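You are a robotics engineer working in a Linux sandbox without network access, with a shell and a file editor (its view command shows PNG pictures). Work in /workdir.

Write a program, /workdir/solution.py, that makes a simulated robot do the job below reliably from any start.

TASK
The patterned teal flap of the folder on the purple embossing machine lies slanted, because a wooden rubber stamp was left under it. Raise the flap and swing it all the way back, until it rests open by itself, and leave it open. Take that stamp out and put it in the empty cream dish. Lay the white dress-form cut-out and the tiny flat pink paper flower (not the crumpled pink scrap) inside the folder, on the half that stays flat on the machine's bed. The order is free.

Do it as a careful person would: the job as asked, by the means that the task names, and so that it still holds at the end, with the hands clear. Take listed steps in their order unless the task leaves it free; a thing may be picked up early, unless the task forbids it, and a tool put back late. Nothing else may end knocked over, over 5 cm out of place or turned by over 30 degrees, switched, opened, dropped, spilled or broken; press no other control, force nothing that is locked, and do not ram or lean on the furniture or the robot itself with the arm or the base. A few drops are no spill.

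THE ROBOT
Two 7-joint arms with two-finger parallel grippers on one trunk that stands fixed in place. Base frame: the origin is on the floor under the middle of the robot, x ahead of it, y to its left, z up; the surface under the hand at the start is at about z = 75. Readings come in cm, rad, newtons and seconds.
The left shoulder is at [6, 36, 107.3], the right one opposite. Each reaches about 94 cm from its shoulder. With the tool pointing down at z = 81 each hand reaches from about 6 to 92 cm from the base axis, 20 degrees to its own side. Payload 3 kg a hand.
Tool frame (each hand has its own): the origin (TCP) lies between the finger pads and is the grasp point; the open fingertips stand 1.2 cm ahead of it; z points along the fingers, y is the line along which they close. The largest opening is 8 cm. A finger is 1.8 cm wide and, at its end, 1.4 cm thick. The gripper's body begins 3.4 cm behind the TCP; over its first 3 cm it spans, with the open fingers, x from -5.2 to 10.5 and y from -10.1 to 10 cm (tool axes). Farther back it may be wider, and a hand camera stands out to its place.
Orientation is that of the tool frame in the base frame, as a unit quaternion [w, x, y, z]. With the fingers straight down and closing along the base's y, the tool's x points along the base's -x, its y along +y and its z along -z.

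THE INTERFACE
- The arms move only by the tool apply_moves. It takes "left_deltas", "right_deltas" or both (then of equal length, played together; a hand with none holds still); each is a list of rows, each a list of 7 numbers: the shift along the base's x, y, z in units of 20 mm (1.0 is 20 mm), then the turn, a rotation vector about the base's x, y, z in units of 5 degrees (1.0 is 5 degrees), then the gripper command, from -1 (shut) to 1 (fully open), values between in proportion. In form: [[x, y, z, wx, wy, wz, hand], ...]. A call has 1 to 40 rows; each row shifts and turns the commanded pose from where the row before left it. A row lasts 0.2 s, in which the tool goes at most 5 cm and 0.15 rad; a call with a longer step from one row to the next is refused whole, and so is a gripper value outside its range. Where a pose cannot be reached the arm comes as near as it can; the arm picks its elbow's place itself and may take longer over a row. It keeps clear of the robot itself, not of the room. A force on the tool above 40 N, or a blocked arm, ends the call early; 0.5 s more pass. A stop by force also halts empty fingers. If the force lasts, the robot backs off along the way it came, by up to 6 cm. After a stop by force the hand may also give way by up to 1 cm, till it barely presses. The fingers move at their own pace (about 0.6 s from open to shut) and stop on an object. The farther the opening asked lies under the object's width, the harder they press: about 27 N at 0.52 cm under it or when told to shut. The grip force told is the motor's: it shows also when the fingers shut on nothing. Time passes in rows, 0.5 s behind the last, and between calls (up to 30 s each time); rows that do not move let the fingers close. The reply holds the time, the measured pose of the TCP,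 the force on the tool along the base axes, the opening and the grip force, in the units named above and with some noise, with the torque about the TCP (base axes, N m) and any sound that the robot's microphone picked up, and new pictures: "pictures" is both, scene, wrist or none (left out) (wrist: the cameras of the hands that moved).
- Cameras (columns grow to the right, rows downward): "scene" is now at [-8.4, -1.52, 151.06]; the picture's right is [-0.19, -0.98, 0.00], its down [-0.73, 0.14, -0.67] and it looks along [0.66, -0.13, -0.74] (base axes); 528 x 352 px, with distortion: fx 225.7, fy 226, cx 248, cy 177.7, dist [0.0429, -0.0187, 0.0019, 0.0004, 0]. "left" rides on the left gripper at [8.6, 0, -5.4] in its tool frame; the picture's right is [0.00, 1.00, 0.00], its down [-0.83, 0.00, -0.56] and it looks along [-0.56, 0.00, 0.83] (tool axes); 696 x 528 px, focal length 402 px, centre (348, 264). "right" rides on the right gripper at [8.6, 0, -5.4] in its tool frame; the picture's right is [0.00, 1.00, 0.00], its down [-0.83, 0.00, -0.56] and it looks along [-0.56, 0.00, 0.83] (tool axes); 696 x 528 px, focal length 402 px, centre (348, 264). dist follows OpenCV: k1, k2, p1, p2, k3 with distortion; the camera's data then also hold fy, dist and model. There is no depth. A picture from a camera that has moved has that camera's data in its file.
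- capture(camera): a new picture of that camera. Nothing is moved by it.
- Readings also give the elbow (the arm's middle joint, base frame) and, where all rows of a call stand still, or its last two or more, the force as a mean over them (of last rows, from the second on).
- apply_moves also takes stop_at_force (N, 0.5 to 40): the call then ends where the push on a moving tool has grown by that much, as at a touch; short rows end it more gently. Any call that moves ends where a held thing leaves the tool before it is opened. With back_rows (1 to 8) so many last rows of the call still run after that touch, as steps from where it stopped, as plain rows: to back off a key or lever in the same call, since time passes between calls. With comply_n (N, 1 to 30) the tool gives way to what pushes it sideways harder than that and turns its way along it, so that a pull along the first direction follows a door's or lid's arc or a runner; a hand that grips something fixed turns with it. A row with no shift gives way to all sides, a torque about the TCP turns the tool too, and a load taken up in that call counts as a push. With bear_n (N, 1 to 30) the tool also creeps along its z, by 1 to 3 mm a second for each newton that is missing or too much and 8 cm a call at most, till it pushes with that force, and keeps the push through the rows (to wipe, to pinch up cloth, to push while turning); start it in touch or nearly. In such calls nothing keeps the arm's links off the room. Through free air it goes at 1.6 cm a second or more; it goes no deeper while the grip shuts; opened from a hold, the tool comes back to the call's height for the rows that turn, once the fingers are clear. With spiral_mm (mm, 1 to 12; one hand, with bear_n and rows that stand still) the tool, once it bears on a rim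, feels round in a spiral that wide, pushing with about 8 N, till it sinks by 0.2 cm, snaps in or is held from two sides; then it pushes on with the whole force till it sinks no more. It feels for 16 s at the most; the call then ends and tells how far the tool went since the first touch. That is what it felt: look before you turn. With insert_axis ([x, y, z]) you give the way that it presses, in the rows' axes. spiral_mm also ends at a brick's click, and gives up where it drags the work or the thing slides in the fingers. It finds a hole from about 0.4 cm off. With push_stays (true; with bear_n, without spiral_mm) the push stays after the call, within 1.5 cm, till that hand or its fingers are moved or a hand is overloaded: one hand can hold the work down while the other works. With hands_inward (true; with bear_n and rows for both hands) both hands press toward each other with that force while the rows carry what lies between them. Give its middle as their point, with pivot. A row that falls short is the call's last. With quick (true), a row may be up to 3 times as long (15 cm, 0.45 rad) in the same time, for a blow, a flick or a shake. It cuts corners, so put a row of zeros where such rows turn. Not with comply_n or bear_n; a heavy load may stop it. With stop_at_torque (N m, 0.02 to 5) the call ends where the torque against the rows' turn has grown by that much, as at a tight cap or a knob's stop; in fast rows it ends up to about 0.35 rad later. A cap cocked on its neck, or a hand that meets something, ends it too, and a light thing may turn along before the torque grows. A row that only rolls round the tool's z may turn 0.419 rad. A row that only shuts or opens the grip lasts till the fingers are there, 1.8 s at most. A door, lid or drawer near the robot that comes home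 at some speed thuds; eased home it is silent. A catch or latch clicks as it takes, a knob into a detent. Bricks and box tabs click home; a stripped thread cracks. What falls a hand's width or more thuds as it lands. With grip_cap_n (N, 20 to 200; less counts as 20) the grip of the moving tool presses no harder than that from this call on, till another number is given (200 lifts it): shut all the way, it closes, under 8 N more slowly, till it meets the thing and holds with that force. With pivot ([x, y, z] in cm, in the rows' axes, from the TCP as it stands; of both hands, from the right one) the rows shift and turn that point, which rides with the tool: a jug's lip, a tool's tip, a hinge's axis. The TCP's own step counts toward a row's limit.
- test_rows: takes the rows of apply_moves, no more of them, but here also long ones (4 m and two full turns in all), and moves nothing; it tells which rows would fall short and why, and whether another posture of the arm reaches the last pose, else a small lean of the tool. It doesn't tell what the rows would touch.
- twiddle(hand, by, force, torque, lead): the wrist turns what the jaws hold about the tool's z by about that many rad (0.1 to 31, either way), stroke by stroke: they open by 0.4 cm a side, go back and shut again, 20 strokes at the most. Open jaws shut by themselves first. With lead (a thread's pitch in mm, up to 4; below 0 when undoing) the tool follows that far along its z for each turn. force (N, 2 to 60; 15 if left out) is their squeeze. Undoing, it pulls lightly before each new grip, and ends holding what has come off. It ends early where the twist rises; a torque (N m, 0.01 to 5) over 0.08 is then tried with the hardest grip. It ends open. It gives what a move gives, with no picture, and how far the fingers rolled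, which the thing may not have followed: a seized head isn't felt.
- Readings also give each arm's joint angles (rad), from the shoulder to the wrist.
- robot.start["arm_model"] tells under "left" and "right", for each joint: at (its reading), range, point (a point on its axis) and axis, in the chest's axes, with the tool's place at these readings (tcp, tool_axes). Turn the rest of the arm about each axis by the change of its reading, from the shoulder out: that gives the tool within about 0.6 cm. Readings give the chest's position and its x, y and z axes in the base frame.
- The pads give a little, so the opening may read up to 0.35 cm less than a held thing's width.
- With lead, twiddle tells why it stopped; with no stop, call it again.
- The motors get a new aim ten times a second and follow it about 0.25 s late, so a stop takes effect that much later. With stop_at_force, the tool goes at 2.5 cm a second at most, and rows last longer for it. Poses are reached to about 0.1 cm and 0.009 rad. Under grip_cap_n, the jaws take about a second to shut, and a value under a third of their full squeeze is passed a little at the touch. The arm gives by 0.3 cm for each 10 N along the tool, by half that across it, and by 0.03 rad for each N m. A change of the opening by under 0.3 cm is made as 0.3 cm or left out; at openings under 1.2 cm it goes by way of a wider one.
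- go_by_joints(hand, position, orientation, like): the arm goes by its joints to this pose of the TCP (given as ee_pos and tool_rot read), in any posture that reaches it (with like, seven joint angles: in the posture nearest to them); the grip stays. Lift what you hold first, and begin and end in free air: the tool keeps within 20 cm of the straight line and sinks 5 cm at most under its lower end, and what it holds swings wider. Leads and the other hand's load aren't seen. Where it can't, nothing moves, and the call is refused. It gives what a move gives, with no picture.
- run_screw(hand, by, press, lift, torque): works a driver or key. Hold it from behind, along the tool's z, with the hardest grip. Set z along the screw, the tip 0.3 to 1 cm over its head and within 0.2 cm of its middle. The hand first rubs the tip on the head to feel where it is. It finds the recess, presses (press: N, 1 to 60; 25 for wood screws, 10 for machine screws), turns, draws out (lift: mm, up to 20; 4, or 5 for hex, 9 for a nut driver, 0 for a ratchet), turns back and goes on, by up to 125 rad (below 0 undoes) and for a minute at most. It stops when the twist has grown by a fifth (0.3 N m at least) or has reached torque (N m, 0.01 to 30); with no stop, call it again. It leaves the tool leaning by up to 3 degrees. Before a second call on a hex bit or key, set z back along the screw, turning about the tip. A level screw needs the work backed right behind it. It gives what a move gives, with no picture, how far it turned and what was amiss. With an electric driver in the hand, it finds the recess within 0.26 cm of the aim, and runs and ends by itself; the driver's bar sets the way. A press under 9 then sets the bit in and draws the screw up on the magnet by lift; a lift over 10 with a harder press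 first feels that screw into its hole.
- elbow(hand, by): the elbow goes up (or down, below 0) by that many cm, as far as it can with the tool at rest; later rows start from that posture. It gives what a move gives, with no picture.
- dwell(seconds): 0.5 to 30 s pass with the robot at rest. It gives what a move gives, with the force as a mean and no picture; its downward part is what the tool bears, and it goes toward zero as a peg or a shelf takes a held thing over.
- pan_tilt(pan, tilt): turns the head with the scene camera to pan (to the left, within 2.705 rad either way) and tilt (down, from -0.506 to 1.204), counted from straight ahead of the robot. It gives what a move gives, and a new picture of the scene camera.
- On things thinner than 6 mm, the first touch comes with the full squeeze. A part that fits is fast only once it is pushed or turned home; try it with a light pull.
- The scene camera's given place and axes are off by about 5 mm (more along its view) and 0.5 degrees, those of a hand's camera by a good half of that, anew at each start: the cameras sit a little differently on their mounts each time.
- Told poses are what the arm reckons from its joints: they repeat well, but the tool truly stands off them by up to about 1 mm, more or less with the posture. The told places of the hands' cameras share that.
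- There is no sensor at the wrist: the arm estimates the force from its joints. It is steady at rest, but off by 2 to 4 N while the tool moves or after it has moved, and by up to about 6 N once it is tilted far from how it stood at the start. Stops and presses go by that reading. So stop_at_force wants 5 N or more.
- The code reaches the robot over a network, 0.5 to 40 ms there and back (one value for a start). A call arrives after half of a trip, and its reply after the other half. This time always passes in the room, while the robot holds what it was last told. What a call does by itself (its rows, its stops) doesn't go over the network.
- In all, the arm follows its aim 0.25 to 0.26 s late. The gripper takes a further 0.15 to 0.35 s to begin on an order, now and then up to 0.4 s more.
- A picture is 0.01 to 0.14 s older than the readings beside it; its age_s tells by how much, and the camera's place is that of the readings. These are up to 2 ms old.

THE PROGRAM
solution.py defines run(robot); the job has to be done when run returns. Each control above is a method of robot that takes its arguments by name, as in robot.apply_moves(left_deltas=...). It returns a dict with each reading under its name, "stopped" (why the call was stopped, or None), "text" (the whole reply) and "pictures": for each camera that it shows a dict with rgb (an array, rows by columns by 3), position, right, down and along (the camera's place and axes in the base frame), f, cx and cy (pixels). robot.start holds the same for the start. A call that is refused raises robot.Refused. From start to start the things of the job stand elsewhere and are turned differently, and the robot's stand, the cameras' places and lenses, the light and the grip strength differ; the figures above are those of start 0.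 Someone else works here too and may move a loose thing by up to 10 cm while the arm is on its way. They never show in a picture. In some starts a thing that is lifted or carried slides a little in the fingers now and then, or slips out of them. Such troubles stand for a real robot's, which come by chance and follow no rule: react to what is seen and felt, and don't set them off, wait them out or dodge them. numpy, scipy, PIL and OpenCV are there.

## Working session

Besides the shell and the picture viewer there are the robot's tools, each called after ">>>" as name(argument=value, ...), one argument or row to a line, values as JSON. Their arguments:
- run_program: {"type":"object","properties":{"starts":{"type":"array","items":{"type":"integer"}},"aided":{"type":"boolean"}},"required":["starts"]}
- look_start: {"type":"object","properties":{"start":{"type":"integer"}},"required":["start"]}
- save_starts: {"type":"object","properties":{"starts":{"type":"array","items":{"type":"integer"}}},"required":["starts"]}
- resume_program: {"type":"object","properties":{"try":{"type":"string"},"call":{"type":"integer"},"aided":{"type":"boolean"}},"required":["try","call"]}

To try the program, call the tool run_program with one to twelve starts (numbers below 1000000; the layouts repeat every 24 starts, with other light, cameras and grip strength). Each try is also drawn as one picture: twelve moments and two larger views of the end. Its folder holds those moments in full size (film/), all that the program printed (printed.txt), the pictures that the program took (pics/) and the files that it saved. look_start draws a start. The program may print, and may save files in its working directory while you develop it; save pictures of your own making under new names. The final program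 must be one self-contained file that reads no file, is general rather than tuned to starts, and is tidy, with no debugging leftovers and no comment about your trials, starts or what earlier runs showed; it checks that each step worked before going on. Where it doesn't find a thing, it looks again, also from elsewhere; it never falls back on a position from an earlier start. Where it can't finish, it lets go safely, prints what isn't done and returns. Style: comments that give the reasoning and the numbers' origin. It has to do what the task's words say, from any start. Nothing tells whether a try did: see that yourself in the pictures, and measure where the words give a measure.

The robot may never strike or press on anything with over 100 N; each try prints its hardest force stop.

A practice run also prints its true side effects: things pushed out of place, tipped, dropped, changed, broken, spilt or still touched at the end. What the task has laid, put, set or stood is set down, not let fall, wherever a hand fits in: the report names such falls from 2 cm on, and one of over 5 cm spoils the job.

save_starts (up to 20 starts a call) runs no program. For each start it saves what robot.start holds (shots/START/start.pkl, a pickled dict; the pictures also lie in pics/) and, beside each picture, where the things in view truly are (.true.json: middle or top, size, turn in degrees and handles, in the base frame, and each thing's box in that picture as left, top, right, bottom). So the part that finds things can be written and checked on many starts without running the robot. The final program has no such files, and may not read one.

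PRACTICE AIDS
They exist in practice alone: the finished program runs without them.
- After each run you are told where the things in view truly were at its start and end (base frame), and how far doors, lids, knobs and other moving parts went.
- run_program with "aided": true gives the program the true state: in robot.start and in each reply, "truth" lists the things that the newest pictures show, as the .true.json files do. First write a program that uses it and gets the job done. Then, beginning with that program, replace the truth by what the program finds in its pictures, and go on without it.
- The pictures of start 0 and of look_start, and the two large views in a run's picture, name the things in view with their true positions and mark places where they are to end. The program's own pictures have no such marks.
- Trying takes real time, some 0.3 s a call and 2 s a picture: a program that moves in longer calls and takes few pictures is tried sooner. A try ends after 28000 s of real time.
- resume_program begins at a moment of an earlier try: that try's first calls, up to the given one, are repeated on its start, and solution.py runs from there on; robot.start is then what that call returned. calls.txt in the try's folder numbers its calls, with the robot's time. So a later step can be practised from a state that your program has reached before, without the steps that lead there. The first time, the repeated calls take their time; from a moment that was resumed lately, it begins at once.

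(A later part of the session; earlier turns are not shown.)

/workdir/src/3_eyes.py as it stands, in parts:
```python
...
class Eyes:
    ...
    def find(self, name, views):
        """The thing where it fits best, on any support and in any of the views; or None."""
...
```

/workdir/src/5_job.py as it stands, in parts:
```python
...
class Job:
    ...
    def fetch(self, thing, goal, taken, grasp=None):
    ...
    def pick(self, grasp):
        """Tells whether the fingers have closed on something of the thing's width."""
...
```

>>> run_program(
  starts=[2,4,5,6,9,10,11,12,14,17,18,42],
  aided=true,
)

```text
start 2: the program ran to its end; ended at 277 s after 103 calls; force stops 0; side effects: none; picture: runs/013_start2/film.png
truly, at the start (base frame, cm): embossing folder lid middle [76.1, -2.2, 81.4], turned to 20.5 degrees (shut 0.0, open 150.0); rubber stamp middle [75.9, -5.5, 80.2], turned -90.0 degrees; dish top [63.4, 14.8, 75.7], turned -167.0 degrees; chipboard dress form middle [51.8, -5.0, 75.2], turned -90.0 degrees; embossing folder top [75.9, -2.5, 78.9], turned -90.0 degrees; paper flower middle [51.0, 3.0, 75.3], turned -90.0 degrees; punch lever middle [61.8, -22.5, 80.6], turned to -0.0 degrees (shut 0.0, open 20.0); bead tub middle [53.0, 14.0, 77.8], turned -90.0 degrees; circle punch middle [58.5, -24.5, 77.5], turned -90.0 degrees; bead dish middle [63.4, 14.8, 76.6], turned -167.0 degrees; card strip middle [55.5, -13.5, 75.0], turned -86.0 degrees; card kit pack middle [61.2, -37.9, 75.6], turned -110.0 degrees; paper pad middle [56.4, -40.4, 75.2], turned -110.0 degrees; cream rosette middle [68.6, -37.7, 76.7]; blush rosette middle [72.2, -41.0, 78.6]; crumpled paper scrap middle [75.4, -18.8, 76.0]
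truly, at the end (base frame, cm): embossing folder lid middle [76.1, 9.9, 82.4], turned to 150.0 degrees (shut 0.0, open 150.0); rubber stamp middle [63.3, 14.7, 77.5], turned -73.0 degrees; dish top [63.4, 14.8, 75.7], turned -167.0 degrees; chipboard dress form middle [73.8, -5.3, 79.0], turned -90.0 degrees; embossing folder top [75.9, -2.5, 78.9], turned -90.0 degrees; paper flower middle [72.1, -0.3, 79.1], turned -83.0 degrees; punch lever middle [61.8, -22.5, 80.6], turned to -0.0 degrees (shut 0.0, open 20.0); punch ram middle [61.5, -22.5, 78.6], slid to -0.0 (shut 0.0, open 1.6); bead tub middle [53.0, 14.0, 77.8], turned -90.0 degrees; circle punch middle [58.5, -24.5, 77.5], turned -90.0 degrees; paper pad middle [56.4, -40.4, 75.2], turned -110.0 degrees; card kit pack middle [61.2, -37.9, 75.6], turned -110.0 degrees; card blank middle [35.0, -45.0, 75.0], turned -90.0 degrees; card strip middle [55.5, -13.5, 75.0], turned -86.0 degrees; bead dish middle [63.4, 14.8, 76.6], turned -167.0 degrees; cream rosette middle [68.6, -37.7, 76.7]
truly, parts that move: embossing folder lid turns from 0 (shut) to 150 (open) degrees: 20.5 at the start, 19.2 to 150 on the way, 150 at the end; punch lever turns from 0 (shut) to 20 (open) degrees: -0 at the start, -0 to -0 on the way, -0 at the end; embosser bed slides from 0 (shut) to 228 (open) mm: -0 at the start, -0 to 0.1 on the way, 0.1 at the end; embosser crank turns from 0 (shut) to 360 (open) degrees: -0 at the start, -0 to 0.4 on the way, 0.4 at the end; punch ram slides from 0 (shut) to 16 (open) mm: -0 at the start, -0 to -0 on the way, -0 at the end; embosser roller turns from 0 (shut) to 360 (open) degrees: -0 at the start, -0 to 0.2 on the way, 0.2 at the end
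Done: the flap lies open, the stamp is in the dish, the form and the flower are in the folder.

start 4: the program ran to its end; ended at 282 s after 106 calls; force stops 0; side effects: none; picture: runs/013_start4/film.png
truly, at the start (base frame, cm): embossing folder lid middle [81.1, 2.8, 81.4], turned to 20.5 degrees (shut 0.0, open 150.0); rubber stamp middle [80.9, -0.5, 80.2], turned -90.0 degrees; dish top [71.0, 19.7, 75.7], turned -161.0 degrees; chipboard dress form middle [56.8, 0.0, 75.2], turned -90.0 degrees; embossing folder top [80.9, 2.5, 78.9], turned -90.0 degrees; paper flower middle [56.0, 8.0, 75.3], turned -90.0 degrees; punch lever middle [66.8, -17.5, 80.6], turned to -0.0 degrees (shut 0.0, open 20.0); punch ram middle [66.5, -17.5, 78.6], slid to -0.0 (shut 0.0, open 1.6); circle punch middle [63.5, -19.5, 77.5], turned -90.0 degrees; cream rosette middle [73.6, -32.7, 76.7]; card kit pack middle [66.2, -32.9, 75.6], turned -110.0 degrees; blush rosette middle [77.2, -36.0, 78.6]; pearl paint cap middle [83.2, -40.8, 83.2], turned 10.0 degrees; pearl paint cap middle [81.3, -42.8, 83.2], turned -30.0 degrees; paper pad middle [61.4, -35.4, 75.2], turned -110.0 degrees; powder jar lid middle [77.8, -37.0, 77.6], turned -90.0 degrees
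truly, at the end (base frame, cm): embossing folder lid middle [81.1, 14.9, 82.4], turned to 150.0 degrees (shut 0.0, open 150.0); rubber stamp middle [70.9, 19.8, 77.4], turned 163.0 degrees; dish top [71.0, 19.7, 75.7], turned -161.0 degrees; chipboard dress form middle [79.0, -0.2, 79.0], turned -89.0 degrees; embossing folder top [80.9, 2.5, 78.9], turned -90.0 degrees; paper flower middle [77.0, 4.7, 79.1], turned -83.0 degrees; card blank middle [40.0, -40.0, 75.0], turned -90.0 degrees; bead tub middle [58.0, 19.0, 77.8], turned -90.0 degrees; paper pad middle [61.4, -35.4, 75.2], turned -110.0 degrees; punch lever middle [66.8, -17.5, 80.6], turned to -0.0 degrees (shut 0.0, open 20.0); card kit pack middle [66.2, -32.9, 75.6], turned -110.0 degrees; punch ram middle [66.5, -17.5, 78.6], slid to -0.0 (shut 0.0, open 1.6); circle punch middle [63.5, -19.5, 77.5], turned -90.0 degrees; bead dish middle [71.0, 19.7, 76.6], turned -161.0 degrees; card strip middle [60.5, -8.5, 75.0], turned -86.0 degrees; cream rosette middle [73.6, -32.7, 76.7]
truly, parts that move: embossing folder lid turns from 0 (shut) to 150 (open) degrees: 20.5 at the start, 20.5 to 150 on the way, 150 at the end; punch lever turns from 0 (shut) to 20 (open) degrees: -0 at the start, -0 to -0 on the way, -0 at the end; punch ram slides from 0 (shut) to 16 (open) mm: -0 at the start, -0 to -0 on the way, -0 at the end; embosser bed slides from 0 (shut) to 228 (open) mm: -0 at the start, -0 to -0 on the way, 0 at the end; embosser crank turns from 0 (shut) to 360 (open) degrees: -0 at the start, -0 to -0 on the way, 0 at the end; embosser roller turns from 0 (shut) to 360 (open) degrees: -0 at the start, -0 to -0 on the way, 0 at the end
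Done: the flap lies open, the stamp is in the dish, the form and the flower are in the folder.

start 5: the program ran to its end; ended at 263 s after 104 calls; force stops 0; side effects: none; picture: runs/013_start5/film.png
truly, at the start (base frame, cm): embossing folder lid middle [81.1, -7.2, 81.4], turned to 20.5 degrees (shut 0.0, open 150.0); rubber stamp middle [80.9, -10.5, 80.2], turned -90.0 degrees; dish top [66.6, 8.8, 75.7], turned -178.0 degrees; chipboard dress form middle [56.8, -10.0, 75.2], turned -90.0 degrees; embossing folder top [80.9, -7.5, 78.9], turned -90.0 degrees; paper flower middle [56.0, -2.0, 75.3], turned -90.0 degrees; punch lever middle [66.8, -27.5, 80.6], turned to -0.0 degrees (shut 0.0, open 20.0); bead tub middle [58.0, 9.0, 77.8], turned -90.0 degrees; bead dish middle [66.6, 8.8, 76.6], turned -178.0 degrees; circle punch middle [63.5, -29.5, 77.5], turned -90.0 degrees; card kit pack middle [66.2, -42.9, 75.6], turned -110.0 degrees; card strip middle [60.5, -18.5, 75.0], turned -86.0 degrees; cream rosette middle [73.6, -42.7, 76.7]; blush rosette middle [77.2, -46.0, 78.6]; paper pad middle [61.4, -45.4, 75.2], turned -110.0 degrees; embosser crank middle [93.5, -20.2, 87.7], turned to -0.0 degrees (shut 0.0, open 360.0)
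truly, at the end (base frame, cm): embossing folder lid middle [81.1, 4.9, 82.4], turned to 150.0 degrees (shut 0.0, open 150.0); rubber stamp middle [66.7, 8.6, 77.4], turned -91.0 degrees; dish top [66.6, 8.8, 75.7], turned -178.0 degrees; chipboard dress form middle [79.1, -10.4, 79.0], turned -90.0 degrees; embossing folder top [80.9, -7.5, 78.9], turned -90.0 degrees; paper flower middle [77.0, -5.3, 79.1], turned -81.0 degrees; punch lever middle [66.8, -27.5, 80.6], turned to -0.0 degrees (shut 0.0, open 20.0); circle punch middle [63.5, -29.5, 77.5], turned -90.0 degrees; card strip middle [60.5, -18.5, 75.0], turned -86.0 degrees; card blank middle [40.0, -50.0, 75.0], turned -90.0 degrees; bead tub middle [58.0, 9.0, 77.8], turned -90.0 degrees; paper pad middle [61.4, -45.4, 75.2], turned -110.0 degrees; card kit pack middle [66.2, -42.9, 75.6], turned -110.0 degrees; bead dish middle [66.6, 8.8, 76.6], turned -178.0 degrees; cream rosette middle [73.6, -42.7, 76.7]; powder jar lid middle [77.8, -47.0, 77.6], turned -90.0 degrees
truly, parts that move: embossing folder lid turns from 0 (shut) to 150 (open) degrees: 20.5 at the start, 20.5 to 150 on the way, 150 at the end; punch lever turns from 0 (shut) to 20 (open) degrees: -0 at the start, -0 to -0 on the way, -0 at the end; embosser crank turns from 0 (shut) to 360 (open) degrees: -0 at the start, -0 to -0 on the way, 0 at the end; embosser bed slides from 0 (shut) to 228 (open) mm: -0 at the start, -0 to -0 on the way, 0 at the end; embosser roller turns from 0 (shut) to 360 (open) degrees: -0 at the start, -0 to -0 on the way, 0 at the end; punch ram slides from 0 (shut) to 16 (open) mm: -0 at the start, -0 to -0 on the way, -0 at the end
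Done: the flap lies open, the stamp is in the dish, the form and the flower are in the folder.

start 6: the program ran to its end; ended at 273 s after 106 calls; force stops 0; side effects: none; picture: runs/013_start6/film.png
truly, at the start (base frame, cm): embossing folder lid middle [76.1, 2.8, 81.4], turned to 20.5 degrees (shut 0.0, open 150.0); rubber stamp middle [75.9, -0.5, 80.2], turned -90.0 degrees; dish top [68.5, 20.2, 75.7], turned 69.0 degrees; chipboard dress form middle [51.8, 0.0, 75.2], turned -90.0 degrees; embossing folder top [75.9, 2.5, 78.9], turned -90.0 degrees; paper flower middle [51.0, 8.0, 75.3], turned -90.0 degrees; bead tub middle [53.0, 19.0, 77.8], turned -90.0 degrees; punch lever middle [61.8, -17.5, 80.6], turned to -0.0 degrees (shut 0.0, open 20.0); bead dish middle [68.5, 20.2, 76.6], turned 69.0 degrees; circle punch middle [58.5, -19.5, 77.5], turned -90.0 degrees; card strip middle [55.5, -8.5, 75.0], turned -86.0 degrees; embosser crank middle [88.5, -10.2, 87.7], turned to -0.0 degrees (shut 0.0, open 360.0); card kit pack middle [61.2, -32.9, 75.6], turned -110.0 degrees; cream rosette middle [68.6, -32.7, 76.7]; blush rosette middle [72.2, -36.0, 78.6]; paper pad middle [56.4, -35.4, 75.2], turned -110.0 degrees
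truly, at the end (base frame, cm): embossing folder lid middle [76.1, 14.9, 82.4], turned to 150.0 degrees (shut 0.0, open 150.0); rubber stamp middle [68.4, 20.1, 77.4], turned -121.0 degrees; dish top [68.5, 20.2, 75.7], turned 70.0 degrees; chipboard dress form middle [73.7, -0.5, 79.0], turned -91.0 degrees; embossing folder top [75.9, 2.5, 78.9], turned -90.0 degrees; paper flower middle [72.2, 4.6, 79.1], turned -84.0 degrees; bead tub middle [53.0, 19.0, 77.8], turned -90.0 degrees; punch lever middle [61.8, -17.5, 80.6], turned to -0.0 degrees (shut 0.0, open 20.0); paper pad middle [56.4, -35.4, 75.2], turned -110.0 degrees; punch ram middle [61.5, -17.5, 78.6], slid to -0.0 (shut 0.0, open 1.6); card kit pack middle [61.2, -32.9, 75.6], turned -110.0 degrees; card blank middle [35.0, -40.0, 75.0], turned -90.0 degrees; circle punch middle [58.5, -19.5, 77.5], turned -90.0 degrees; cream rosette middle [68.6, -32.7, 76.7]; blush rosette middle [72.2, -36.0, 78.6]; bead dish middle [68.5, 20.2, 76.6], turned 70.0 degrees
truly, parts that move: embossing folder lid turns from 0 (shut) to 150 (open) degrees: 20.5 at the start, 20.5 to 150 on the way, 150 at the end; punch lever turns from 0 (shut) to 20 (open) degrees: -0 at the start, -0 to -0 on the way, -0 at the end; embosser crank turns from 0 (shut) to 360 (open) degrees: -0 at the start, -0 to -0 on the way, 0 at the end; embosser bed slides from 0 (shut) to 228 (open) mm: -0 at the start, -0 to -0 on the way, 0 at the end; punch ram slides from 0 (shut) to 16 (open) mm: -0 at the start, -0 to -0 on the way, -0 at the end; embosser roller turns from 0 (shut) to 360 (open) degrees: -0 at the start, -0 to -0 on the way, 0 at the end
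Done: the flap lies open, the stamp is in the dish, the form and the flower are in the folder.

start 9: the program ran to its end; ended at 343 s after 121 calls; force stops 0; side effects: none; picture: runs/013_start9/film.png
truly, at the start (base frame, cm): embossing folder lid middle [81.1, -2.2, 81.4], turned to 20.5 degrees (shut 0.0, open 150.0); rubber stamp middle [80.9, -5.5, 80.2], turned -90.0 degrees; dish top [70.2, 15.0, 75.7], turned 6.0 degrees; chipboard dress form middle [56.8, -5.0, 75.2], turned -90.0 degrees; embossing folder top [80.9, -2.5, 78.9], turned -90.0 degrees; paper flower middle [56.0, 3.0, 75.3], turned -90.0 degrees; punch lever middle [66.8, -22.5, 80.6], turned to -0.0 degrees (shut 0.0, open 20.0); circle punch middle [63.5, -24.5, 77.5], turned -90.0 degrees; card strip middle [60.5, -13.5, 75.0], turned -86.0 degrees; bead tub middle [58.0, 14.0, 77.8], turned -90.0 degrees; card kit pack middle [66.2, -37.9, 75.6], turned -109.0 degrees; paper pad middle [61.4, -40.4, 75.2], turned -109.0 degrees; cream rosette middle [73.6, -37.7, 76.7]; bead dish middle [70.2, 15.0, 76.6], turned 6.0 degrees; crumpled paper scrap middle [80.4, -18.8, 76.0]; card blank middle [40.0, -45.0, 75.0], turned -90.0 degrees
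truly, at the end (base frame, cm): embossing folder lid middle [81.1, 9.9, 82.4], turned to 150.0 degrees (shut 0.0, open 150.0); rubber stamp middle [70.3, 15.1, 77.4], turned -13.0 degrees; dish top [70.2, 15.0, 75.7], turned 6.0 degrees; chipboard dress form middle [79.1, -5.4, 79.0], turned -91.0 degrees; embossing folder top [80.9, -2.5, 78.9], turned -90.0 degrees; paper flower middle [77.1, -0.3, 79.1], turned -124.0 degrees; punch lever middle [66.8, -22.5, 80.6], turned to -0.0 degrees (shut 0.0, open 20.0); card blank middle [40.0, -45.0, 75.0], turned -90.0 degrees; bead tub middle [58.0, 14.1, 77.8], turned -90.0 degrees; punch ram middle [66.5, -22.5, 78.6], slid to -0.0 (shut 0.0, open 1.6); paper pad middle [61.4, -40.4, 75.2], turned -109.0 degrees; circle punch middle [63.5, -24.5, 77.5], turned -90.0 degrees; card kit pack middle [66.2, -37.9, 75.6], turned -109.0 degrees; card strip middle [60.5, -13.5, 75.0], turned -86.0 degrees; cream rosette middle [73.6, -37.7, 76.7]; bead dish middle [70.2, 15.0, 76.6], turned 6.0 degrees
truly, parts that move: embossing folder lid turns from 0 (shut) to 150 (open) degrees: 20.5 at the start, 20.5 to 150 on the way, 150 at the end; punch lever turns from 0 (shut) to 20 (open) degrees: -0 at the start, -0 to -0 on the way, -0 at the end; embosser bed slides from 0 (shut) to 228 (open) mm: -0 at the start, -0 to -0 on the way, 0 at the end; embosser crank turns from 0 (shut) to 360 (open) degrees: -0 at the start, -0 to -0 on the way, 0 at the end; punch ram slides from 0 (shut) to 16 (open) mm: -0 at the start, -0 to -0 on the way, -0 at the end; embosser roller turns from 0 (shut) to 360 (open) degrees: -0 at the start, -0 to -0 on the way, 0 at the end
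Done: the flap lies open, the stamp is in the dish, the form and the flower are in the folder.

start 10: the program ran to its end; ended at 288 s after 108 calls; force stops 0; side effects: none; picture: runs/013_start10/film.png
truly, at the start (base frame, cm): embossing folder lid middle [76.1, 2.8, 81.4], turned to 20.5 degrees (shut 0.0, open 150.0); rubber stamp middle [75.9, -0.5, 80.2], turned -90.0 degrees; dish top [68.3, 19.9, 75.7], turned 82.0 degrees; chipboard dress form middle [51.8, 0.0, 75.2], turned -90.0 degrees; embossing folder top [75.9, 2.5, 78.9], turned -90.0 degrees; paper flower middle [51.0, 8.0, 75.3], turned -90.0 degrees; punch lever middle [61.8, -17.5, 80.6], turned to -0.0 degrees (shut 0.0, open 20.0); bead tub middle [53.0, 19.0, 77.8], turned -90.0 degrees; circle punch middle [58.5, -19.5, 77.5], turned -90.0 degrees; card kit pack middle [61.2, -32.9, 75.6], turned -110.0 degrees; cream rosette middle [68.6, -32.7, 76.7]; blush rosette middle [72.2, -36.0, 78.6]; pearl paint cap middle [78.2, -40.8, 83.2], turned 10.0 degrees; bead dish middle [68.3, 19.9, 76.6], turned 82.0 degrees; pearl paint cap middle [76.3, -42.8, 83.2], turned -30.0 degrees; paper pad middle [56.4, -35.4, 75.2], turned -110.0 degrees
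truly, at the end (base frame, cm): embossing folder lid middle [76.1, 14.9, 82.4], turned to 150.0 degrees (shut 0.0, open 150.0); rubber stamp middle [68.2, 19.8, 77.4], turned -122.0 degrees; dish top [68.3, 19.9, 75.7], turned 82.0 degrees; chipboard dress form middle [74.1, -0.4, 79.0], turned -90.0 degrees; embossing folder top [75.9, 2.5, 78.9], turned -90.0 degrees; paper flower middle [72.0, 4.6, 79.1], turned -84.0 degrees; bead tub middle [53.0, 19.0, 77.8], turned -90.0 degrees; punch lever middle [61.8, -17.5, 80.6], turned to -0.0 degrees (shut 0.0, open 20.0); paper pad middle [56.4, -35.4, 75.2], turned -110.0 degrees; punch ram middle [61.5, -17.5, 78.6], slid to -0.0 (shut 0.0, open 1.6); card kit pack middle [61.2, -32.9, 75.6], turned -110.0 degrees; card blank middle [35.0, -40.0, 75.0], turned -90.0 degrees; circle punch middle [58.5, -19.5, 77.5], turned -90.0 degrees; cream rosette middle [68.6, -32.7, 76.7]; bead dish middle [68.3, 19.9, 76.6], turned 82.0 degrees; blush rosette middle [72.2, -36.0, 78.6]
truly, parts that move: embossing folder lid turns from 0 (shut) to 150 (open) degrees: 20.5 at the start, 20.5 to 150 on the way, 150 at the end; punch lever turns from 0 (shut) to 20 (open) degrees: -0 at the start, -0 to -0 on the way, -0 at the end; embosser bed slides from 0 (shut) to 228 (open) mm: -0 at the start, -0 to -0 on the way, 0 at the end; punch ram slides from 0 (shut) to 16 (open) mm: -0 at the start, -0 to -0 on the way, -0 at the end; embosser crank turns from 0 (shut) to 360 (open) degrees: -0 at the start, -0 to -0 on the way, 0 at the end; embosser roller turns from 0 (shut) to 360 (open) degrees: -0 at the start, -0 to -0 on the way, 0 at the end
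Done: the flap lies open, the stamp is in the dish, the form and the flower are in the folder.

start 11: the program ran to its end; ended at 339 s after 114 calls; force stops 0; side effects: none; picture: runs/013_start11/film.png
truly, at the start (base frame, cm): embossing folder lid middle [81.1, -2.2, 81.4], turned to 20.5 degrees (shut 0.0, open 150.0); rubber stamp middle [80.9, -5.5, 80.2], turned -90.0 degrees; dish top [69.7, 15.5, 75.7], turned 123.0 degrees; chipboard dress form middle [56.8, -5.0, 75.2], turned -90.0 degrees; embossing folder top [80.9, -2.5, 78.9], turned -90.0 degrees; paper flower middle [56.0, 3.0, 75.3], turned -90.0 degrees; punch lever middle [66.8, -22.5, 80.6], turned to -0.0 degrees (shut 0.0, open 20.0); bead tub middle [58.0, 14.0, 77.8], turned -90.0 degrees; bead dish middle [69.7, 15.5, 76.6], turned 123.0 degrees; circle punch middle [63.5, -24.5, 77.5], turned -90.0 degrees; card strip middle [60.5, -13.5, 75.0], turned -86.0 degrees
truly, at the end (base frame, cm): embossing folder lid middle [81.1, 9.9, 82.4], turned to 150.0 degrees (shut 0.0, open 150.0); rubber stamp middle [69.8, 15.2, 77.5], turned -21.0 degrees; dish top [69.7, 15.5, 75.7], turned 123.0 degrees; chipboard dress form middle [78.9, -5.4, 79.0], turned -89.0 degrees; embossing folder top [80.9, -2.5, 78.9], turned -90.0 degrees; paper flower middle [76.8, -0.2, 79.1], turned -53.0 degrees; punch lever middle [66.8, -22.5, 80.6], turned to -0.0 degrees (shut 0.0, open 20.0); card blank middle [40.0, -45.0, 75.0], turned -90.0 degrees; bead tub middle [58.0, 14.0, 77.8], turned -90.0 degrees; punch ram middle [66.5, -22.5, 78.6], slid to -0.0 (shut 0.0, open 1.6); paper pad middle [61.4, -40.4, 75.2], turned -110.0 degrees; circle punch middle [63.5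, -24.5, 77.5], turned -90.0 degrees; card kit pack middle [66.2, -37.9, 75.6], turned -110.0 degrees; card strip middle [60.5, -13.5, 75.0], turned -86.0 degrees; bead dish middle [69.7, 15.5, 76.6], turned 123.0 degrees; cream rosette middle [73.6, -37.7, 76.7]
truly, parts that move: embossing folder lid turns from 0 (shut) to 150 (open) degrees: 20.5 at the start, 20.5 to 150 on the way, 150 at the end; punch lever turns from 0 (shut) to 20 (open) degrees: -0 at the start, -0 to -0 on the way, -0 at the end; embosser bed slides from 0 (shut) to 228 (open) mm: -0 at the start, -0 to -0 on the way, 0 at the end; embosser crank turns from 0 (shut) to 360 (open) degrees: -0 at the start, -0 to -0 on the way, 0 at the end; embosser roller turns from 0 (shut) to 360 (open) degrees: -0 at the start, -0 to -0 on the way, 0 at the end; punch ram slides from 0 (shut) to 16 (open) mm: -0 at the start, -0 to -0 on the way, -0 at the end
Done: the flap lies open, the stamp is in the dish, the form and the flower are in the folder.

start 12: the program ran to its end; ended at 263 s after 104 calls; force stops 1, the hardest at 40 N; side effects: none; picture: runs/013_start12/film.png
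truly, at the start (base frame, cm): embossing folder lid middle [76.1, -2.2, 81.4], turned to 20.5 degrees (shut 0.0, open 150.0); rubber stamp middle [75.9, -5.5, 80.2], turned -90.0 degrees; dish top [66.3, 15.1, 75.7], turned -125.0 degrees; chipboard dress form middle [51.8, -5.0, 75.2], turned -90.0 degrees; embossing folder top [75.9, -2.5, 78.9], turned -90.0 degrees; paper flower middle [51.0, 3.0, 75.3], turned -90.0 degrees; punch lever middle [61.8, -22.5, 80.6], turned to -0.0 degrees (shut 0.0, open 20.0); circle punch middle [58.5, -24.5, 77.5], turned -90.0 degrees; card strip middle [55.5, -13.5, 75.0], turned -86.0 degrees; bead tub middle [53.0, 14.0, 77.8], turned -90.0 degrees; paper pad middle [56.4, -40.4, 75.2], turned -109.0 degrees; card kit pack middle [61.2, -37.9, 75.6], turned -109.0 degrees; bead dish middle [66.3, 15.1, 76.6], turned -125.0 degrees; cream rosette middle [68.6, -37.7, 76.7]; card blank middle [35.0, -45.0, 75.0], turned -90.0 degrees; blush rosette middle [72.2, -41.0, 78.6]
truly, at the end (base frame, cm): embossing folder lid middle [76.1, 9.9, 82.4], turned to 150.0 degrees (shut 0.0, open 150.0); rubber stamp middle [66.3, 14.9, 77.4], turned -120.0 degrees; dish top [66.3, 15.1, 75.7], turned -125.0 degrees; chipboard dress form middle [73.9, -5.4, 79.0], turned -91.0 degrees; embossing folder top [75.9, -2.5, 78.9], turned -90.0 degrees; paper flower middle [71.7, -0.6, 79.1], turned -82.0 degrees; punch lever middle [61.8, -22.5, 80.6], turned to -0.0 degrees (shut 0.0, open 20.0); punch ram middle [61.5, -22.5, 78.6], slid to -0.0 (shut 0.0, open 1.6); bead tub middle [53.0, 14.0, 77.8], turned -90.0 degrees; paper pad middle [56.4, -40.4, 75.2], turned -109.0 degrees; circle punch middle [58.5, -24.5, 77.5], turned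 -90.0 degrees; card kit pack middle [61.2, -37.9, 75.6], turned -109.0 degrees; card blank middle [35.0, -45.0, 75.0], turned -90.0 degrees; card strip middle [55.5, -13.5, 75.0], turned -86.0 degrees; cream rosette middle [68.6, -37.7, 76.7]; bead dish middle [66.3, 15.1, 76.6], turned -125.0 degrees
truly, parts that move: embossing folder lid turns from 0 (shut) to 150 (open) degrees: 20.5 at the start, 20.5 to 150 on the way, 150 at the end; punch lever turns from 0 (shut) to 20 (open) degrees: -0 at the start, -0 to -0 on the way, -0 at the end; embosser bed slides from 0 (shut) to 228 (open) mm: -0 at the start, -0 to -0 on the way, 0 at the end; embosser crank turns from 0 (shut) to 360 (open) degrees: -0 at the start, -0 to -0 on the way, 0 at the end; punch ram slides from 0 (shut) to 16 (open) mm: -0 at the start, -0 to -0 on the way, -0 at the end; embosser roller turns from 0 (shut) to 360 (open) degrees: -0 at the start, -0 to -0 on the way, 0 at the end
Done: the flap lies open, the stamp is in the dish, the form and the flower are in the folder.

start 14: the program ran to its end; ended at 271 s after 104 calls; force stops 0; side effects: none; picture: runs/013_start14/film.png
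truly, at the start (base frame, cm): embossing folder lid middle [81.1, -2.2, 81.4], turned to 20.5 degrees (shut 0.0, open 150.0); rubber stamp middle [80.9, -5.5, 80.2], turned -90.0 degrees; dish top [70.6, 14.9, 75.7], turned 25.0 degrees; chipboard dress form middle [56.8, -5.0, 75.2], turned -90.0 degrees; embossing folder top [80.9, -2.5, 78.9], turned -90.0 degrees; paper flower middle [56.0, 3.0, 75.3], turned -90.0 degrees; punch lever middle [66.8, -22.5, 80.6], turned to -0.0 degrees (shut 0.0, open 20.0); circle punch middle [63.5, -24.5, 77.5], turned -90.0 degrees; paper pad middle [61.4, -40.4, 75.2], turned -110.0 degrees; card kit pack middle [66.2, -37.9, 75.6], turned -110.0 degrees; card strip middle [60.5, -13.5, 75.0], turned -86.0 degrees; cream rosette middle [73.6, -37.7, 76.7]; blush rosette middle [77.2, -41.0, 78.6]; card blank middle [40.0, -45.0, 75.0], turned -90.0 degrees; powder jar lid middle [77.8, -42.0, 77.6], turned -90.0 degrees; embossing powder jar middle [77.8, -42.0, 76.6], turned -90.0 degrees
truly, at the end (base frame, cm): embossing folder lid middle [81.1, 9.9, 82.4], turned to 150.0 degrees (shut 0.0, open 150.0); rubber stamp middle [70.6, 14.7, 77.4], turned -90.0 degrees; dish top [70.6, 14.9, 75.7], turned 25.0 degrees; chipboard dress form middle [78.6, -5.4, 79.0], turned -90.0 degrees; embossing folder top [80.9, -2.5, 78.9], turned -90.0 degrees; paper flower middle [77.1, -0.3, 79.1], turned -83.0 degrees; punch lever middle [66.8, -22.5, 80.6], turned to -0.0 degrees (shut 0.0, open 20.0); card blank middle [40.0, -45.0, 75.0], turned -90.0 degrees; bead tub middle [58.0, 14.0, 77.8], turned -90.0 degrees; punch ram middle [66.5, -22.5, 78.6], slid to -0.0 (shut 0.0, open 1.6); paper pad middle [61.4, -40.4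, 75.2], turned -110.0 degrees; circle punch middle [63.5, -24.5, 77.5], turned -90.0 degrees; card kit pack middle [66.2, -37.9, 75.6], turned -110.0 degrees; card strip middle [60.5, -13.5, 75.0], turned -86.0 degrees; cream rosette middle [73.6, -37.7, 76.7]; bead dish middle [70.6, 14.9, 76.6], turned 25.0 degrees
truly, parts that move: embossing folder lid turns from 0 (shut) to 150 (open) degrees: 20.5 at the start, 20.5 to 150 on the way, 150 at the end; punch lever turns from 0 (shut) to 20 (open) degrees: -0 at the start, -0 to -0 on the way, -0 at the end; embosser bed slides from 0 (shut) to 228 (open) mm: -0 at the start, -0 to -0 on the way, 0 at the end; embosser crank turns from 0 (shut) to 360 (open) degrees: -0 at the start, -0 to -0 on the way, 0 at the end; embosser roller turns from 0 (shut) to 360 (open) degrees: -0 at the start, -0 to -0 on the way, 0 at the end; punch ram slides from 0 (shut) to 16 (open) mm: -0 at the start, -0 to -0 on the way, -0 at the end
Done: the flap lies open, the stamp is in the dish, the form and the flower are in the folder.

start 17: the program ran to its end; ended at 310 s after 107 calls; force stops 0; side effects: none; picture: runs/013_start17/film.png
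truly, at the start (base frame, cm): embossing folder lid middle [81.1, -2.2, 81.4], turned to 20.5 degrees (shut 0.0, open 150.0); rubber stamp middle [80.9, -5.5, 80.2], turned -90.0 degrees; dish top [73.8, 14.5, 75.7], turned -164.0 degrees; chipboard dress form middle [56.8, -5.0, 75.2], turned -90.0 degrees; embossing folder top [80.9, -2.5, 78.9], turned -90.0 degrees; paper flower middle [56.0, 3.0, 75.3], turned -90.0 degrees; punch lever middle [66.8, -22.5, 80.6], turned to -0.0 degrees (shut 0.0, open 20.0); punch ram middle [66.5, -22.5, 78.6], slid to -0.0 (shut 0.0, open 1.6); bead tub middle [58.0, 14.0, 77.8], turned -90.0 degrees; card strip middle [60.5, -13.5, 75.0], turned -86.0 degrees; circle punch middle [63.5, -24.5, 77.5], turned -90.0 degrees; paper pad middle [61.4, -40.4, 75.2], turned -110.0 degrees; card kit pack middle [66.2, -37.9, 75.6], turned -110.0 degrees; bead dish middle [73.8, 14.5, 76.6], turned -164.0 degrees
truly, at the end (base frame, cm): embossing folder lid middle [81.1, 9.9, 82.4], turned to 150.0 degrees (shut 0.0, open 150.0); rubber stamp middle [73.7, 14.5, 77.4], turned -147.0 degrees; dish top [73.8, 14.5, 75.7], turned -163.0 degrees; chipboard dress form middle [78.6, -5.3, 79.0], turned -90.0 degrees; embossing folder top [80.9, -2.5, 78.9], turned -90.0 degrees; paper flower middle [77.1, -0.4, 79.1], turned -65.0 degrees; punch lever middle [66.8, -22.5, 80.6], turned to -0.0 degrees (shut 0.0, open 20.0); card blank middle [40.0, -45.0, 75.0], turned -90.0 degrees; bead tub middle [58.0, 14.0, 77.8], turned -90.0 degrees; punch ram middle [66.5, -22.5, 78.6], slid to -0.0 (shut 0.0, open 1.6); paper pad middle [61.4, -40.4, 75.2], turned -110.0 degrees; circle punch middle [63.5, -24.5, 77.5], turned -90.0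 degrees; card kit pack middle [66.2, -37.9, 75.6], turned -110.0 degrees; card strip middle [60.5, -13.5, 75.0], turned -86.0 degrees; cream rosette middle [73.6, -37.7, 76.7]; blush rosette middle [77.2, -41.0, 78.6]
truly, parts that move: embossing folder lid turns from 0 (shut) to 150 (open) degrees: 20.5 at the start, 20 to 150 on the way, 150 at the end; punch lever turns from 0 (shut) to 20 (open) degrees: -0 at the start, -0 to -0 on the way, -0 at the end; punch ram slides from 0 (shut) to 16 (open) mm: -0 at the start, -0 to -0 on the way, -0 at the end; embosser bed slides from 0 (shut) to 228 (open) mm: -0 at the start, -0 to -0 on the way, 0 at the end; embosser crank turns from 0 (shut) to 360 (open) degrees: -0 at the start, -0 to -0 on the way, 0 at the end; embosser roller turns from 0 (shut) to 360 (open) degrees: -0 at the start, -0 to -0 on the way, 0 at the end
Done: the flap lies open, the stamp is in the dish, the form and the flower are in the folder.

start 18: the program ran to its end; ended at 280 s after 103 calls; force stops 0; side effects: none; picture: runs/013_start18/film.png
truly, at the start (base frame, cm): embossing folder lid middle [86.1, -7.2, 81.4], turned to 20.5 degrees (shut 0.0, open 150.0); rubber stamp middle [85.9, -10.5, 80.2], turned -90.0 degrees; dish top [73.5, 8.9, 75.7], turned -88.0 degrees; chipboard dress form middle [61.8, -10.0, 75.2], turned -90.0 degrees; embossing folder top [85.9, -7.5, 78.9], turned -90.0 degrees; paper flower middle [61.0, -2.0, 75.3], turned -90.0 degrees; bead tub middle [63.0, 9.0, 77.8], turned -90.0 degrees; punch lever middle [71.8, -27.5, 80.6], turned to -0.0 degrees (shut 0.0, open 20.0); bead dish middle [73.5, 8.9, 76.6], turned -88.0 degrees; circle punch middle [68.5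, -29.5, 77.5], turned -90.0 degrees; card strip middle [65.5, -18.5, 75.0], turned -86.0 degrees; card blank middle [45.0, -50.0, 75.0], turned -90.0 degrees; paper pad middle [66.4, -45.4, 75.2], turned -110.0 degrees; card kit pack middle [71.2, -42.9, 75.6], turned -110.0 degrees
truly, at the end (base frame, cm): embossing folder lid middle [86.1, 4.9, 82.4], turned to 150.0 degrees (shut 0.0, open 150.0); rubber stamp middle [73.5, 9.0, 77.4], turned -88.0 degrees; dish top [73.5, 8.9, 75.7], turned -88.0 degrees; chipboard dress form middle [84.3, -10.3, 79.0], turned -90.0 degrees; embossing folder top [85.9, -7.5, 78.9], turned -90.0 degrees; paper flower middle [82.2, -5.3, 79.1], turned -82.0 degrees; punch lever middle [71.8, -27.5, 80.6], turned to -0.0 degrees (shut 0.0, open 20.0); card blank middle [45.0, -50.0, 75.0], turned -90.0 degrees; punch ram middle [71.5, -27.5, 78.6], slid to -0.0 (shut 0.0, open 1.6); card strip middle [65.5, -18.5, 75.0], turned -86.0 degrees; circle punch middle [68.5, -29.5, 77.5], turned -90.0 degrees; bead tub middle [63.0, 9.0, 77.8], turned -90.0 degrees; paper pad middle [66.4, -45.4, 75.2], turned -110.0 degrees; card kit pack middle [71.2, -42.9, 75.6], turned -110.0 degrees; bead dish middle [73.5, 8.9, 76.6], turned -88.0 degrees; cream rosette middle [78.6, -42.7, 76.7]
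truly, parts that move: embossing folder lid turns from 0 (shut) to 150 (open) degrees: 20.5 at the start, 20.5 to 150 on the way, 150 at the end; punch lever turns from 0 (shut) to 20 (open) degrees: -0 at the start, -0 to -0 on the way, -0 at the end; embosser bed slides from 0 (shut) to 228 (open) mm: -0 at the start, -0 to -0 on the way, -0 at the end; embosser crank turns from 0 (shut) to 360 (open) degrees: -0 at the start, -0 to -0 on the way, -0 at the end; punch ram slides from 0 (shut) to 16 (open) mm: -0 at the start, -0 to -0 on the way, -0 at the end; embosser roller turns from 0 (shut) to 360 (open) degrees: -0 at the start, -0 to -0 on the way, -0 at the end
Done: the flap lies open, the stamp is in the dish, the form and the flower are in the folder.

start 42: the program ran to its end; ended at 326 s after 105 calls; force stops 0; side effects: none; picture: runs/013_start42/film.png
truly, at the start (base frame, cm): embossing folder lid middle [86.1, -7.2, 81.4], turned to 20.5 degrees (shut 0.0, open 150.0); rubber stamp middle [85.9, -10.5, 80.2], turned -90.0 degrees; dish top [73.5, 8.9, 75.7], turned -88.0 degrees; chipboard dress form middle [61.8, -10.0, 75.2], turned -90.0 degrees; embossing folder top [85.9, -7.5, 78.9], turned -90.0 degrees; paper flower middle [61.0, -2.0, 75.3], turned -90.0 degrees; bead tub middle [63.0, 9.0, 77.8], turned -90.0 degrees; punch lever middle [71.8, -27.5, 80.6], turned to -0.0 degrees (shut 0.0, open 20.0); card strip middle [65.5, -18.5, 75.0], turned -86.0 degrees; bead dish middle [73.5, 8.9, 76.6], turned -88.0 degrees; circle punch middle [68.5, -29.5, 77.5], turned -90.0 degrees
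truly, at the end (base frame, cm): embossing folder lid middle [86.1, 4.9, 82.4], turned to 150.0 degrees (shut 0.0, open 150.0); rubber stamp middle [73.5, 8.7, 77.4], turned -90.0 degrees; dish top [73.5, 8.9, 75.7], turned -88.0 degrees; chipboard dress form middle [85.2, -10.4, 79.0], turned 90.0 degrees; embossing folder top [85.9, -7.5, 78.9], turned -90.0 degrees; paper flower middle [81.9, -5.5, 79.1], turned -53.0 degrees; punch lever middle [71.8, -27.5, 80.6], turned to -0.0 degrees (shut 0.0, open 20.0); card blank middle [45.0, -50.0, 75.0], turned -90.0 degrees; punch ram middle [71.5, -27.5, 78.6], slid to -0.0 (shut 0.0, open 1.6); card strip middle [65.5, -18.5, 75.0], turned -86.0 degrees; circle punch middle [68.5, -29.5, 77.5], turned -90.0 degrees; bead tub middle [63.0, 9.0, 77.8], turned -90.0 degrees; paper pad middle [66.4, -45.4, 75.2], turned -110.0 degrees; card kit pack middle [71.2, -42.9, 75.6], turned -110.0 degrees; bead dish middle [73.5, 8.9, 76.6], turned -88.0 degrees; cream rosette middle [78.6, -42.7, 76.7]
truly, parts that move: embossing folder lid turns from 0 (shut) to 150 (open) degrees: 20.5 at the start, 20.5 to 150 on the way, 150 at the end; punch lever turns from 0 (shut) to 20 (open) degrees: -0 at the start, -0 to -0 on the way, -0 at the end; embosser bed slides from 0 (shut) to 228 (open) mm: -0 at the start, -0 to -0 on the way, 0 at the end; embosser crank turns from 0 (shut) to 360 (open) degrees: -0 at the start, -0 to -0 on the way, 0 at the end; embosser roller turns from 0 (shut) to 360 (open) degrees: -0 at the start, -0 to -0 on the way, 0 at the end; punch ram slides from 0 (shut) to 16 (open) mm: -0 at the start, -0 to -0 on the way, -0 at the end
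Done: the flap lies open, the stamp is in the dish, the form and the flower are in the folder.
```

```bash
cd /workdir; cat > dev/odd.sh <<'E'
for d in runs/$1_start*; do echo "== $d"; grep -E "MOVE|GO FAILED|ERR|Stopped|pick \(False|pick.*stopped|fetch.*None" $d/out.txt | cut -c1-210;  grep "true move" $d/out.txt | grep -vE "\] -> \[[-0-9., ]*(77.4|77.5|79.0|79.1|8[0-9]\.[0-9])\]" | cut -c1-150; grep -E "^[0-9]+ +find.*None" $d/out.txt | grep -v "stamp 3 pic 2" | cut -c1-100; done
E
bash dev/odd.sh 013; cat runs/013_start9/out.txt | grep -v "find dish\|survey" | cut -c1-200
```

```text
== runs/013_start10
269   find stamp 3 pic 21 fit 0.42 rival 0.25 (array([67.96, 19.21, 76.2 ]), 58) [-0.24 -0.59  0.5 ] ERR
== runs/013_start11
98    true move rubber stamp [80.9, -5.5, 80.2] -> [69.5, 15.5, 97.1] -16.0 8
60   find stamp 1 pic 6 fit 0.28 rival 0.00 None 
== runs/013_start12
90   find stamp 3 pic 10 fit 0.43 rival 0.13 (array([65.94, 14.38, 76.2 ]), 60) [-0.36 -0.52  0.4 ] ERR
130   find stamp 3 pic 13 fit 0.44 rival 0.09 (array([65.94, 14.34, 76.2 ]), 60) [-0.36 -0.56  0.4 ] ERR
158   MOVE right stopped in row 8 (right hand): the force on the tool passed its limit at 40 N (the readings are from off [-0.03  0.06  1.51  0.   -0.11  0.11]
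180   find stamp 3 pic 17 fit 0.44 rival 0.17 (array([65.94, 14.34, 76.2 ]), 60) [-0.36 -0.56  0.4 ] ERR
244   find stamp 3 pic 21 fit 0.45 rival 0.14 (array([65.94, 14.38, 76.2 ]), 60) [-0.36 -0.52  0.4 ] ERR
== runs/013_start14
== runs/013_start17
87    true move rubber stamp [76.4, -5.8, 80.2] -> [73.8, 14.4, 97.3] -150.0 0
== runs/013_start18
75    true move rubber stamp [85.9, -10.5, 80.2] -> [73.7, 9.0, 96.7] -89.0 2
== runs/013_start2
77    true move rubber stamp [78.7, -6.4, 80.2] -> [63.5, 14.6, 96.9] -75.0 5
== runs/013_start4
== runs/013_start42
74    true move rubber stamp [85.9, -10.5, 80.2] -> [73.6, 8.5, 97.2] -90.0 5
== runs/013_start5
== runs/013_start6
183   find stamp 3 pic 17 fit 0.44 rival 0.17 (array([68.15, 19.52, 76.2 ]), 60) [-0.25 -0.58  0.4 ] ERR
254   find stamp 3 pic 21 fit 0.44 rival 0.20 (array([68.23, 19.52, 76.2 ]), 60) [-0.17 -0.58  0.4 ] ERR
== runs/013_start9
234 pick (False, 4.35, 0.1, None) cpu 0
9   machine [81.04  3.97 -0.48 22.18  0.93] [-0.06 -0.13  1.68]
9   machine [81.04  3.97 -0.48 22.    0.93] [-0.06 -0.13  1.5 ]
9   find stamp 3 pic 2 fit 0.09 rival 0.00 None 
9 swing (101.0, ('right', array([77.95, -7.22, 83.53, -1.21, 39.96, -2.51]), array([ 78.06,   6.3 ,  90.88,   2.37, -10.28, -29.08]))) cpu 3
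49   machine [81.04  3.97 -0.48 98.    0.68] [-0.06 -0.13  0.2 ]
49   find stamp 3 pic 5 fit 0.42 rival 0.18 (array([80.79, -5.49, 78.9 ]), 90) [-0.11  0.01  0.  ]
49 fetch ('stamp', 'dish', np.float64(98.0), ('right', array([ 80.58,  -5.66,  81.57,   0.  ,   8.  , -10.  ]), 5.8)) cpu 1
58   find stamp 1 pic 6 fit 0.61 rival 0.24 (array([80.75, -5.45, 78.9 ]), 90) [-0.15  0.05  0.  ]
68 pick (True, 5.81, 33.1, None) cpu 0
76    true move rubber stamp [80.9, -5.5, 80.2] -> [70.3, 15.1, 86.2] -15.0 7
87 set_down (array([70.02, 14.81, 79.6 , 75.  ,  9.66, -2.59]), 5.81) cpu 0
92    true move rubber stamp [70.3, 15.1, 86.2] -> [70.3, 15.1, 77.4] -13.0 6
96   machine [81.04  3.97 -0.48 98.    0.9 ] [-0.06 -0.13  0.1 ]
96   find stamp 3 pic 10 fit 0.42 rival 0.16 (array([70.43, 15.05, 76.2 ]), 170) [ 0.13 -0.05  0.4 ]
96 swing (150.0, ('left', array([78.06,  5.68, 90.98,  0.08, -8.01, -7.96]), array([ 78.13,  14.47,  85.05,   0.15, -35.  ,  -1.84]))) cpu 0
136   machine [ 81.04   3.97  -0.48 150.     0.95] [-0.06 -0.13  0.  ]
136   find stamp 3 pic 13 fit 0.43 rival 0.09 (array([70.43, 15.05, 76.2 ]), 172) [ 0.13 -0.05  0.4 ]
136   find form 3 pic 13 fit 0.59 rival 0.18 (array([57.39, -4.91, 75.  ]), 0) [0.09 0.09 0.  ]
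136   find flower 3 pic 13 fit 0.59 rival 0.13 (array([56.07,  3.01, 75.  ]), 52) [0.07 0.01 0.  ]
136 fetch ('form', 'folder', np.float64(150.0), ('right', array([57.39, -4.91, 76.2 ,  0.  ,  0.  ,  0.  ]), 2.4)) cpu 0
156   find form 1 pic 14 fit 0.58 rival 0.18 (array([57.39, -4.99, 75.  ]), 0) [0.09 0.01 0.  ]
165   touch right [57.45 -5.   76.22] F [1.2, 0.6, 0.2]
168 pick (True, 2.43, 19.3, None) cpu 0
175   touch right [79.61 -5.29 80.24] F [-0.5, 0.6, 0.5]
179 set_down (array([79.61, -5.34, 79.3 , -0.48,  1.15, -2.77]), 2.43) cpu 0
184    true move chipboard dress form [56.8, -5.0, 75.2] -> [79.1, -5.4, 79.0] -91.0 0
188   machine [ 81.04   3.97  -0.48 150.     0.88] [-0.06 -0.13  0.  ]
188   find stamp 3 pic 17 fit 0.43 rival 0.09 (array([70.47, 15.13, 76.2 ]), 172) [0.17 0.03 0.4 ]
188   find form 3 pic 17 fit 0.52 rival 0.21 (array([79.59, -5.41, 78.9 ]), -2) [-0.01 -0.    0.  ]
188   find flower 3 pic 17 fit 0.59 rival 0.13 (array([56.07,  2.97, 75.  ]), 52) [ 0.07 -0.03  0.  ]
188 fetch ('flower', 'folder', np.float64(150.0), ('right', array([ 56.07,   2.97,  76.2 , -23.  ,   0.  ,   0.  ]), 2.0)) cpu 30
220   find flower 1 pic 18 fit 0.52 rival 0.10 (array([55.91,  3.01, 75.  ]), 54) [-0.09  0.01  0.  ]
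227   touch right [55.99  3.09 76.99] F [0.3, 0.6, -0.5]
234 pick (False, 4.35, 0.1, None) cpu 0
242   machine [ 81.04   3.97  -0.48 150.     0.88] [-0.06 -0.13  0.  ]
242   find stamp 3 pic 21 fit 0.42 rival 0.09 (array([70.43, 15.09, 76.2 ]), 168) [ 0.13 -0.01  0.4 ]
242   find form 3 pic 21 fit 0.52 rival 0.19 (array([79.51, -5.41, 78.9 ]), -2) [-0.09 -0.    0.  ]
242   find flower 3 pic 21 fit 0.57 rival 0.14 (array([56.07,  3.01, 75.  ]), 52) [0.07 0.01 0.  ]
242 fetch ('flower', 'folder', np.float64(150.0), ('right', array([56.07,  3.01, 76.2 , 97.  ,  0.  ,  0.  ]), 2.0)) cpu 23
276   find flower 1 pic 22 fit 0.52 rival 0.15 (array([55.87,  3.01, 75.  ]), 50) [-0.13  0.01  0.  ]
284   touch right [55.94  3.02 76.22] F [0.7, 0.6, -1.5]
287 pick (True, 1.77, 19.2, None) cpu 0
311   touch right [76.97 -0.29 80.19] F [0.1, -0.8, 0.2]
315 set_down (array([76.95, -0.32, 79.3 , 60.  ,  1.35, -2.68]), 1.77) cpu 0
320    true move paper flower [56.0, 3.0, 75.3] -> [77.1, -0.3, 79.1] -124.0 0
324   machine [ 81.04   3.97  -0.48 150.     0.86] [-0.06 -0.13  0.  ]
324   find stamp 3 pic 25 fit 0.42 rival 0.21 (array([70.47, 15.09, 76.2 ]), 172) [ 0.17 -0.01  0.4 ]
324   find form 3 pic 25 fit 0.52 rival 0.19 (array([79.51, -5.41, 78.9 ]), -2) [-0.09 -0.    0.  ]
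324   find flower 3 pic 25 fit 0.60 rival 0.15 (array([76.99, -0.41, 78.9 ]), 20) [-0.11 -0.11  0.  ]
324 Done: the flap lies open, the stamp is in the dish, the form and the flower are in the folder.
```

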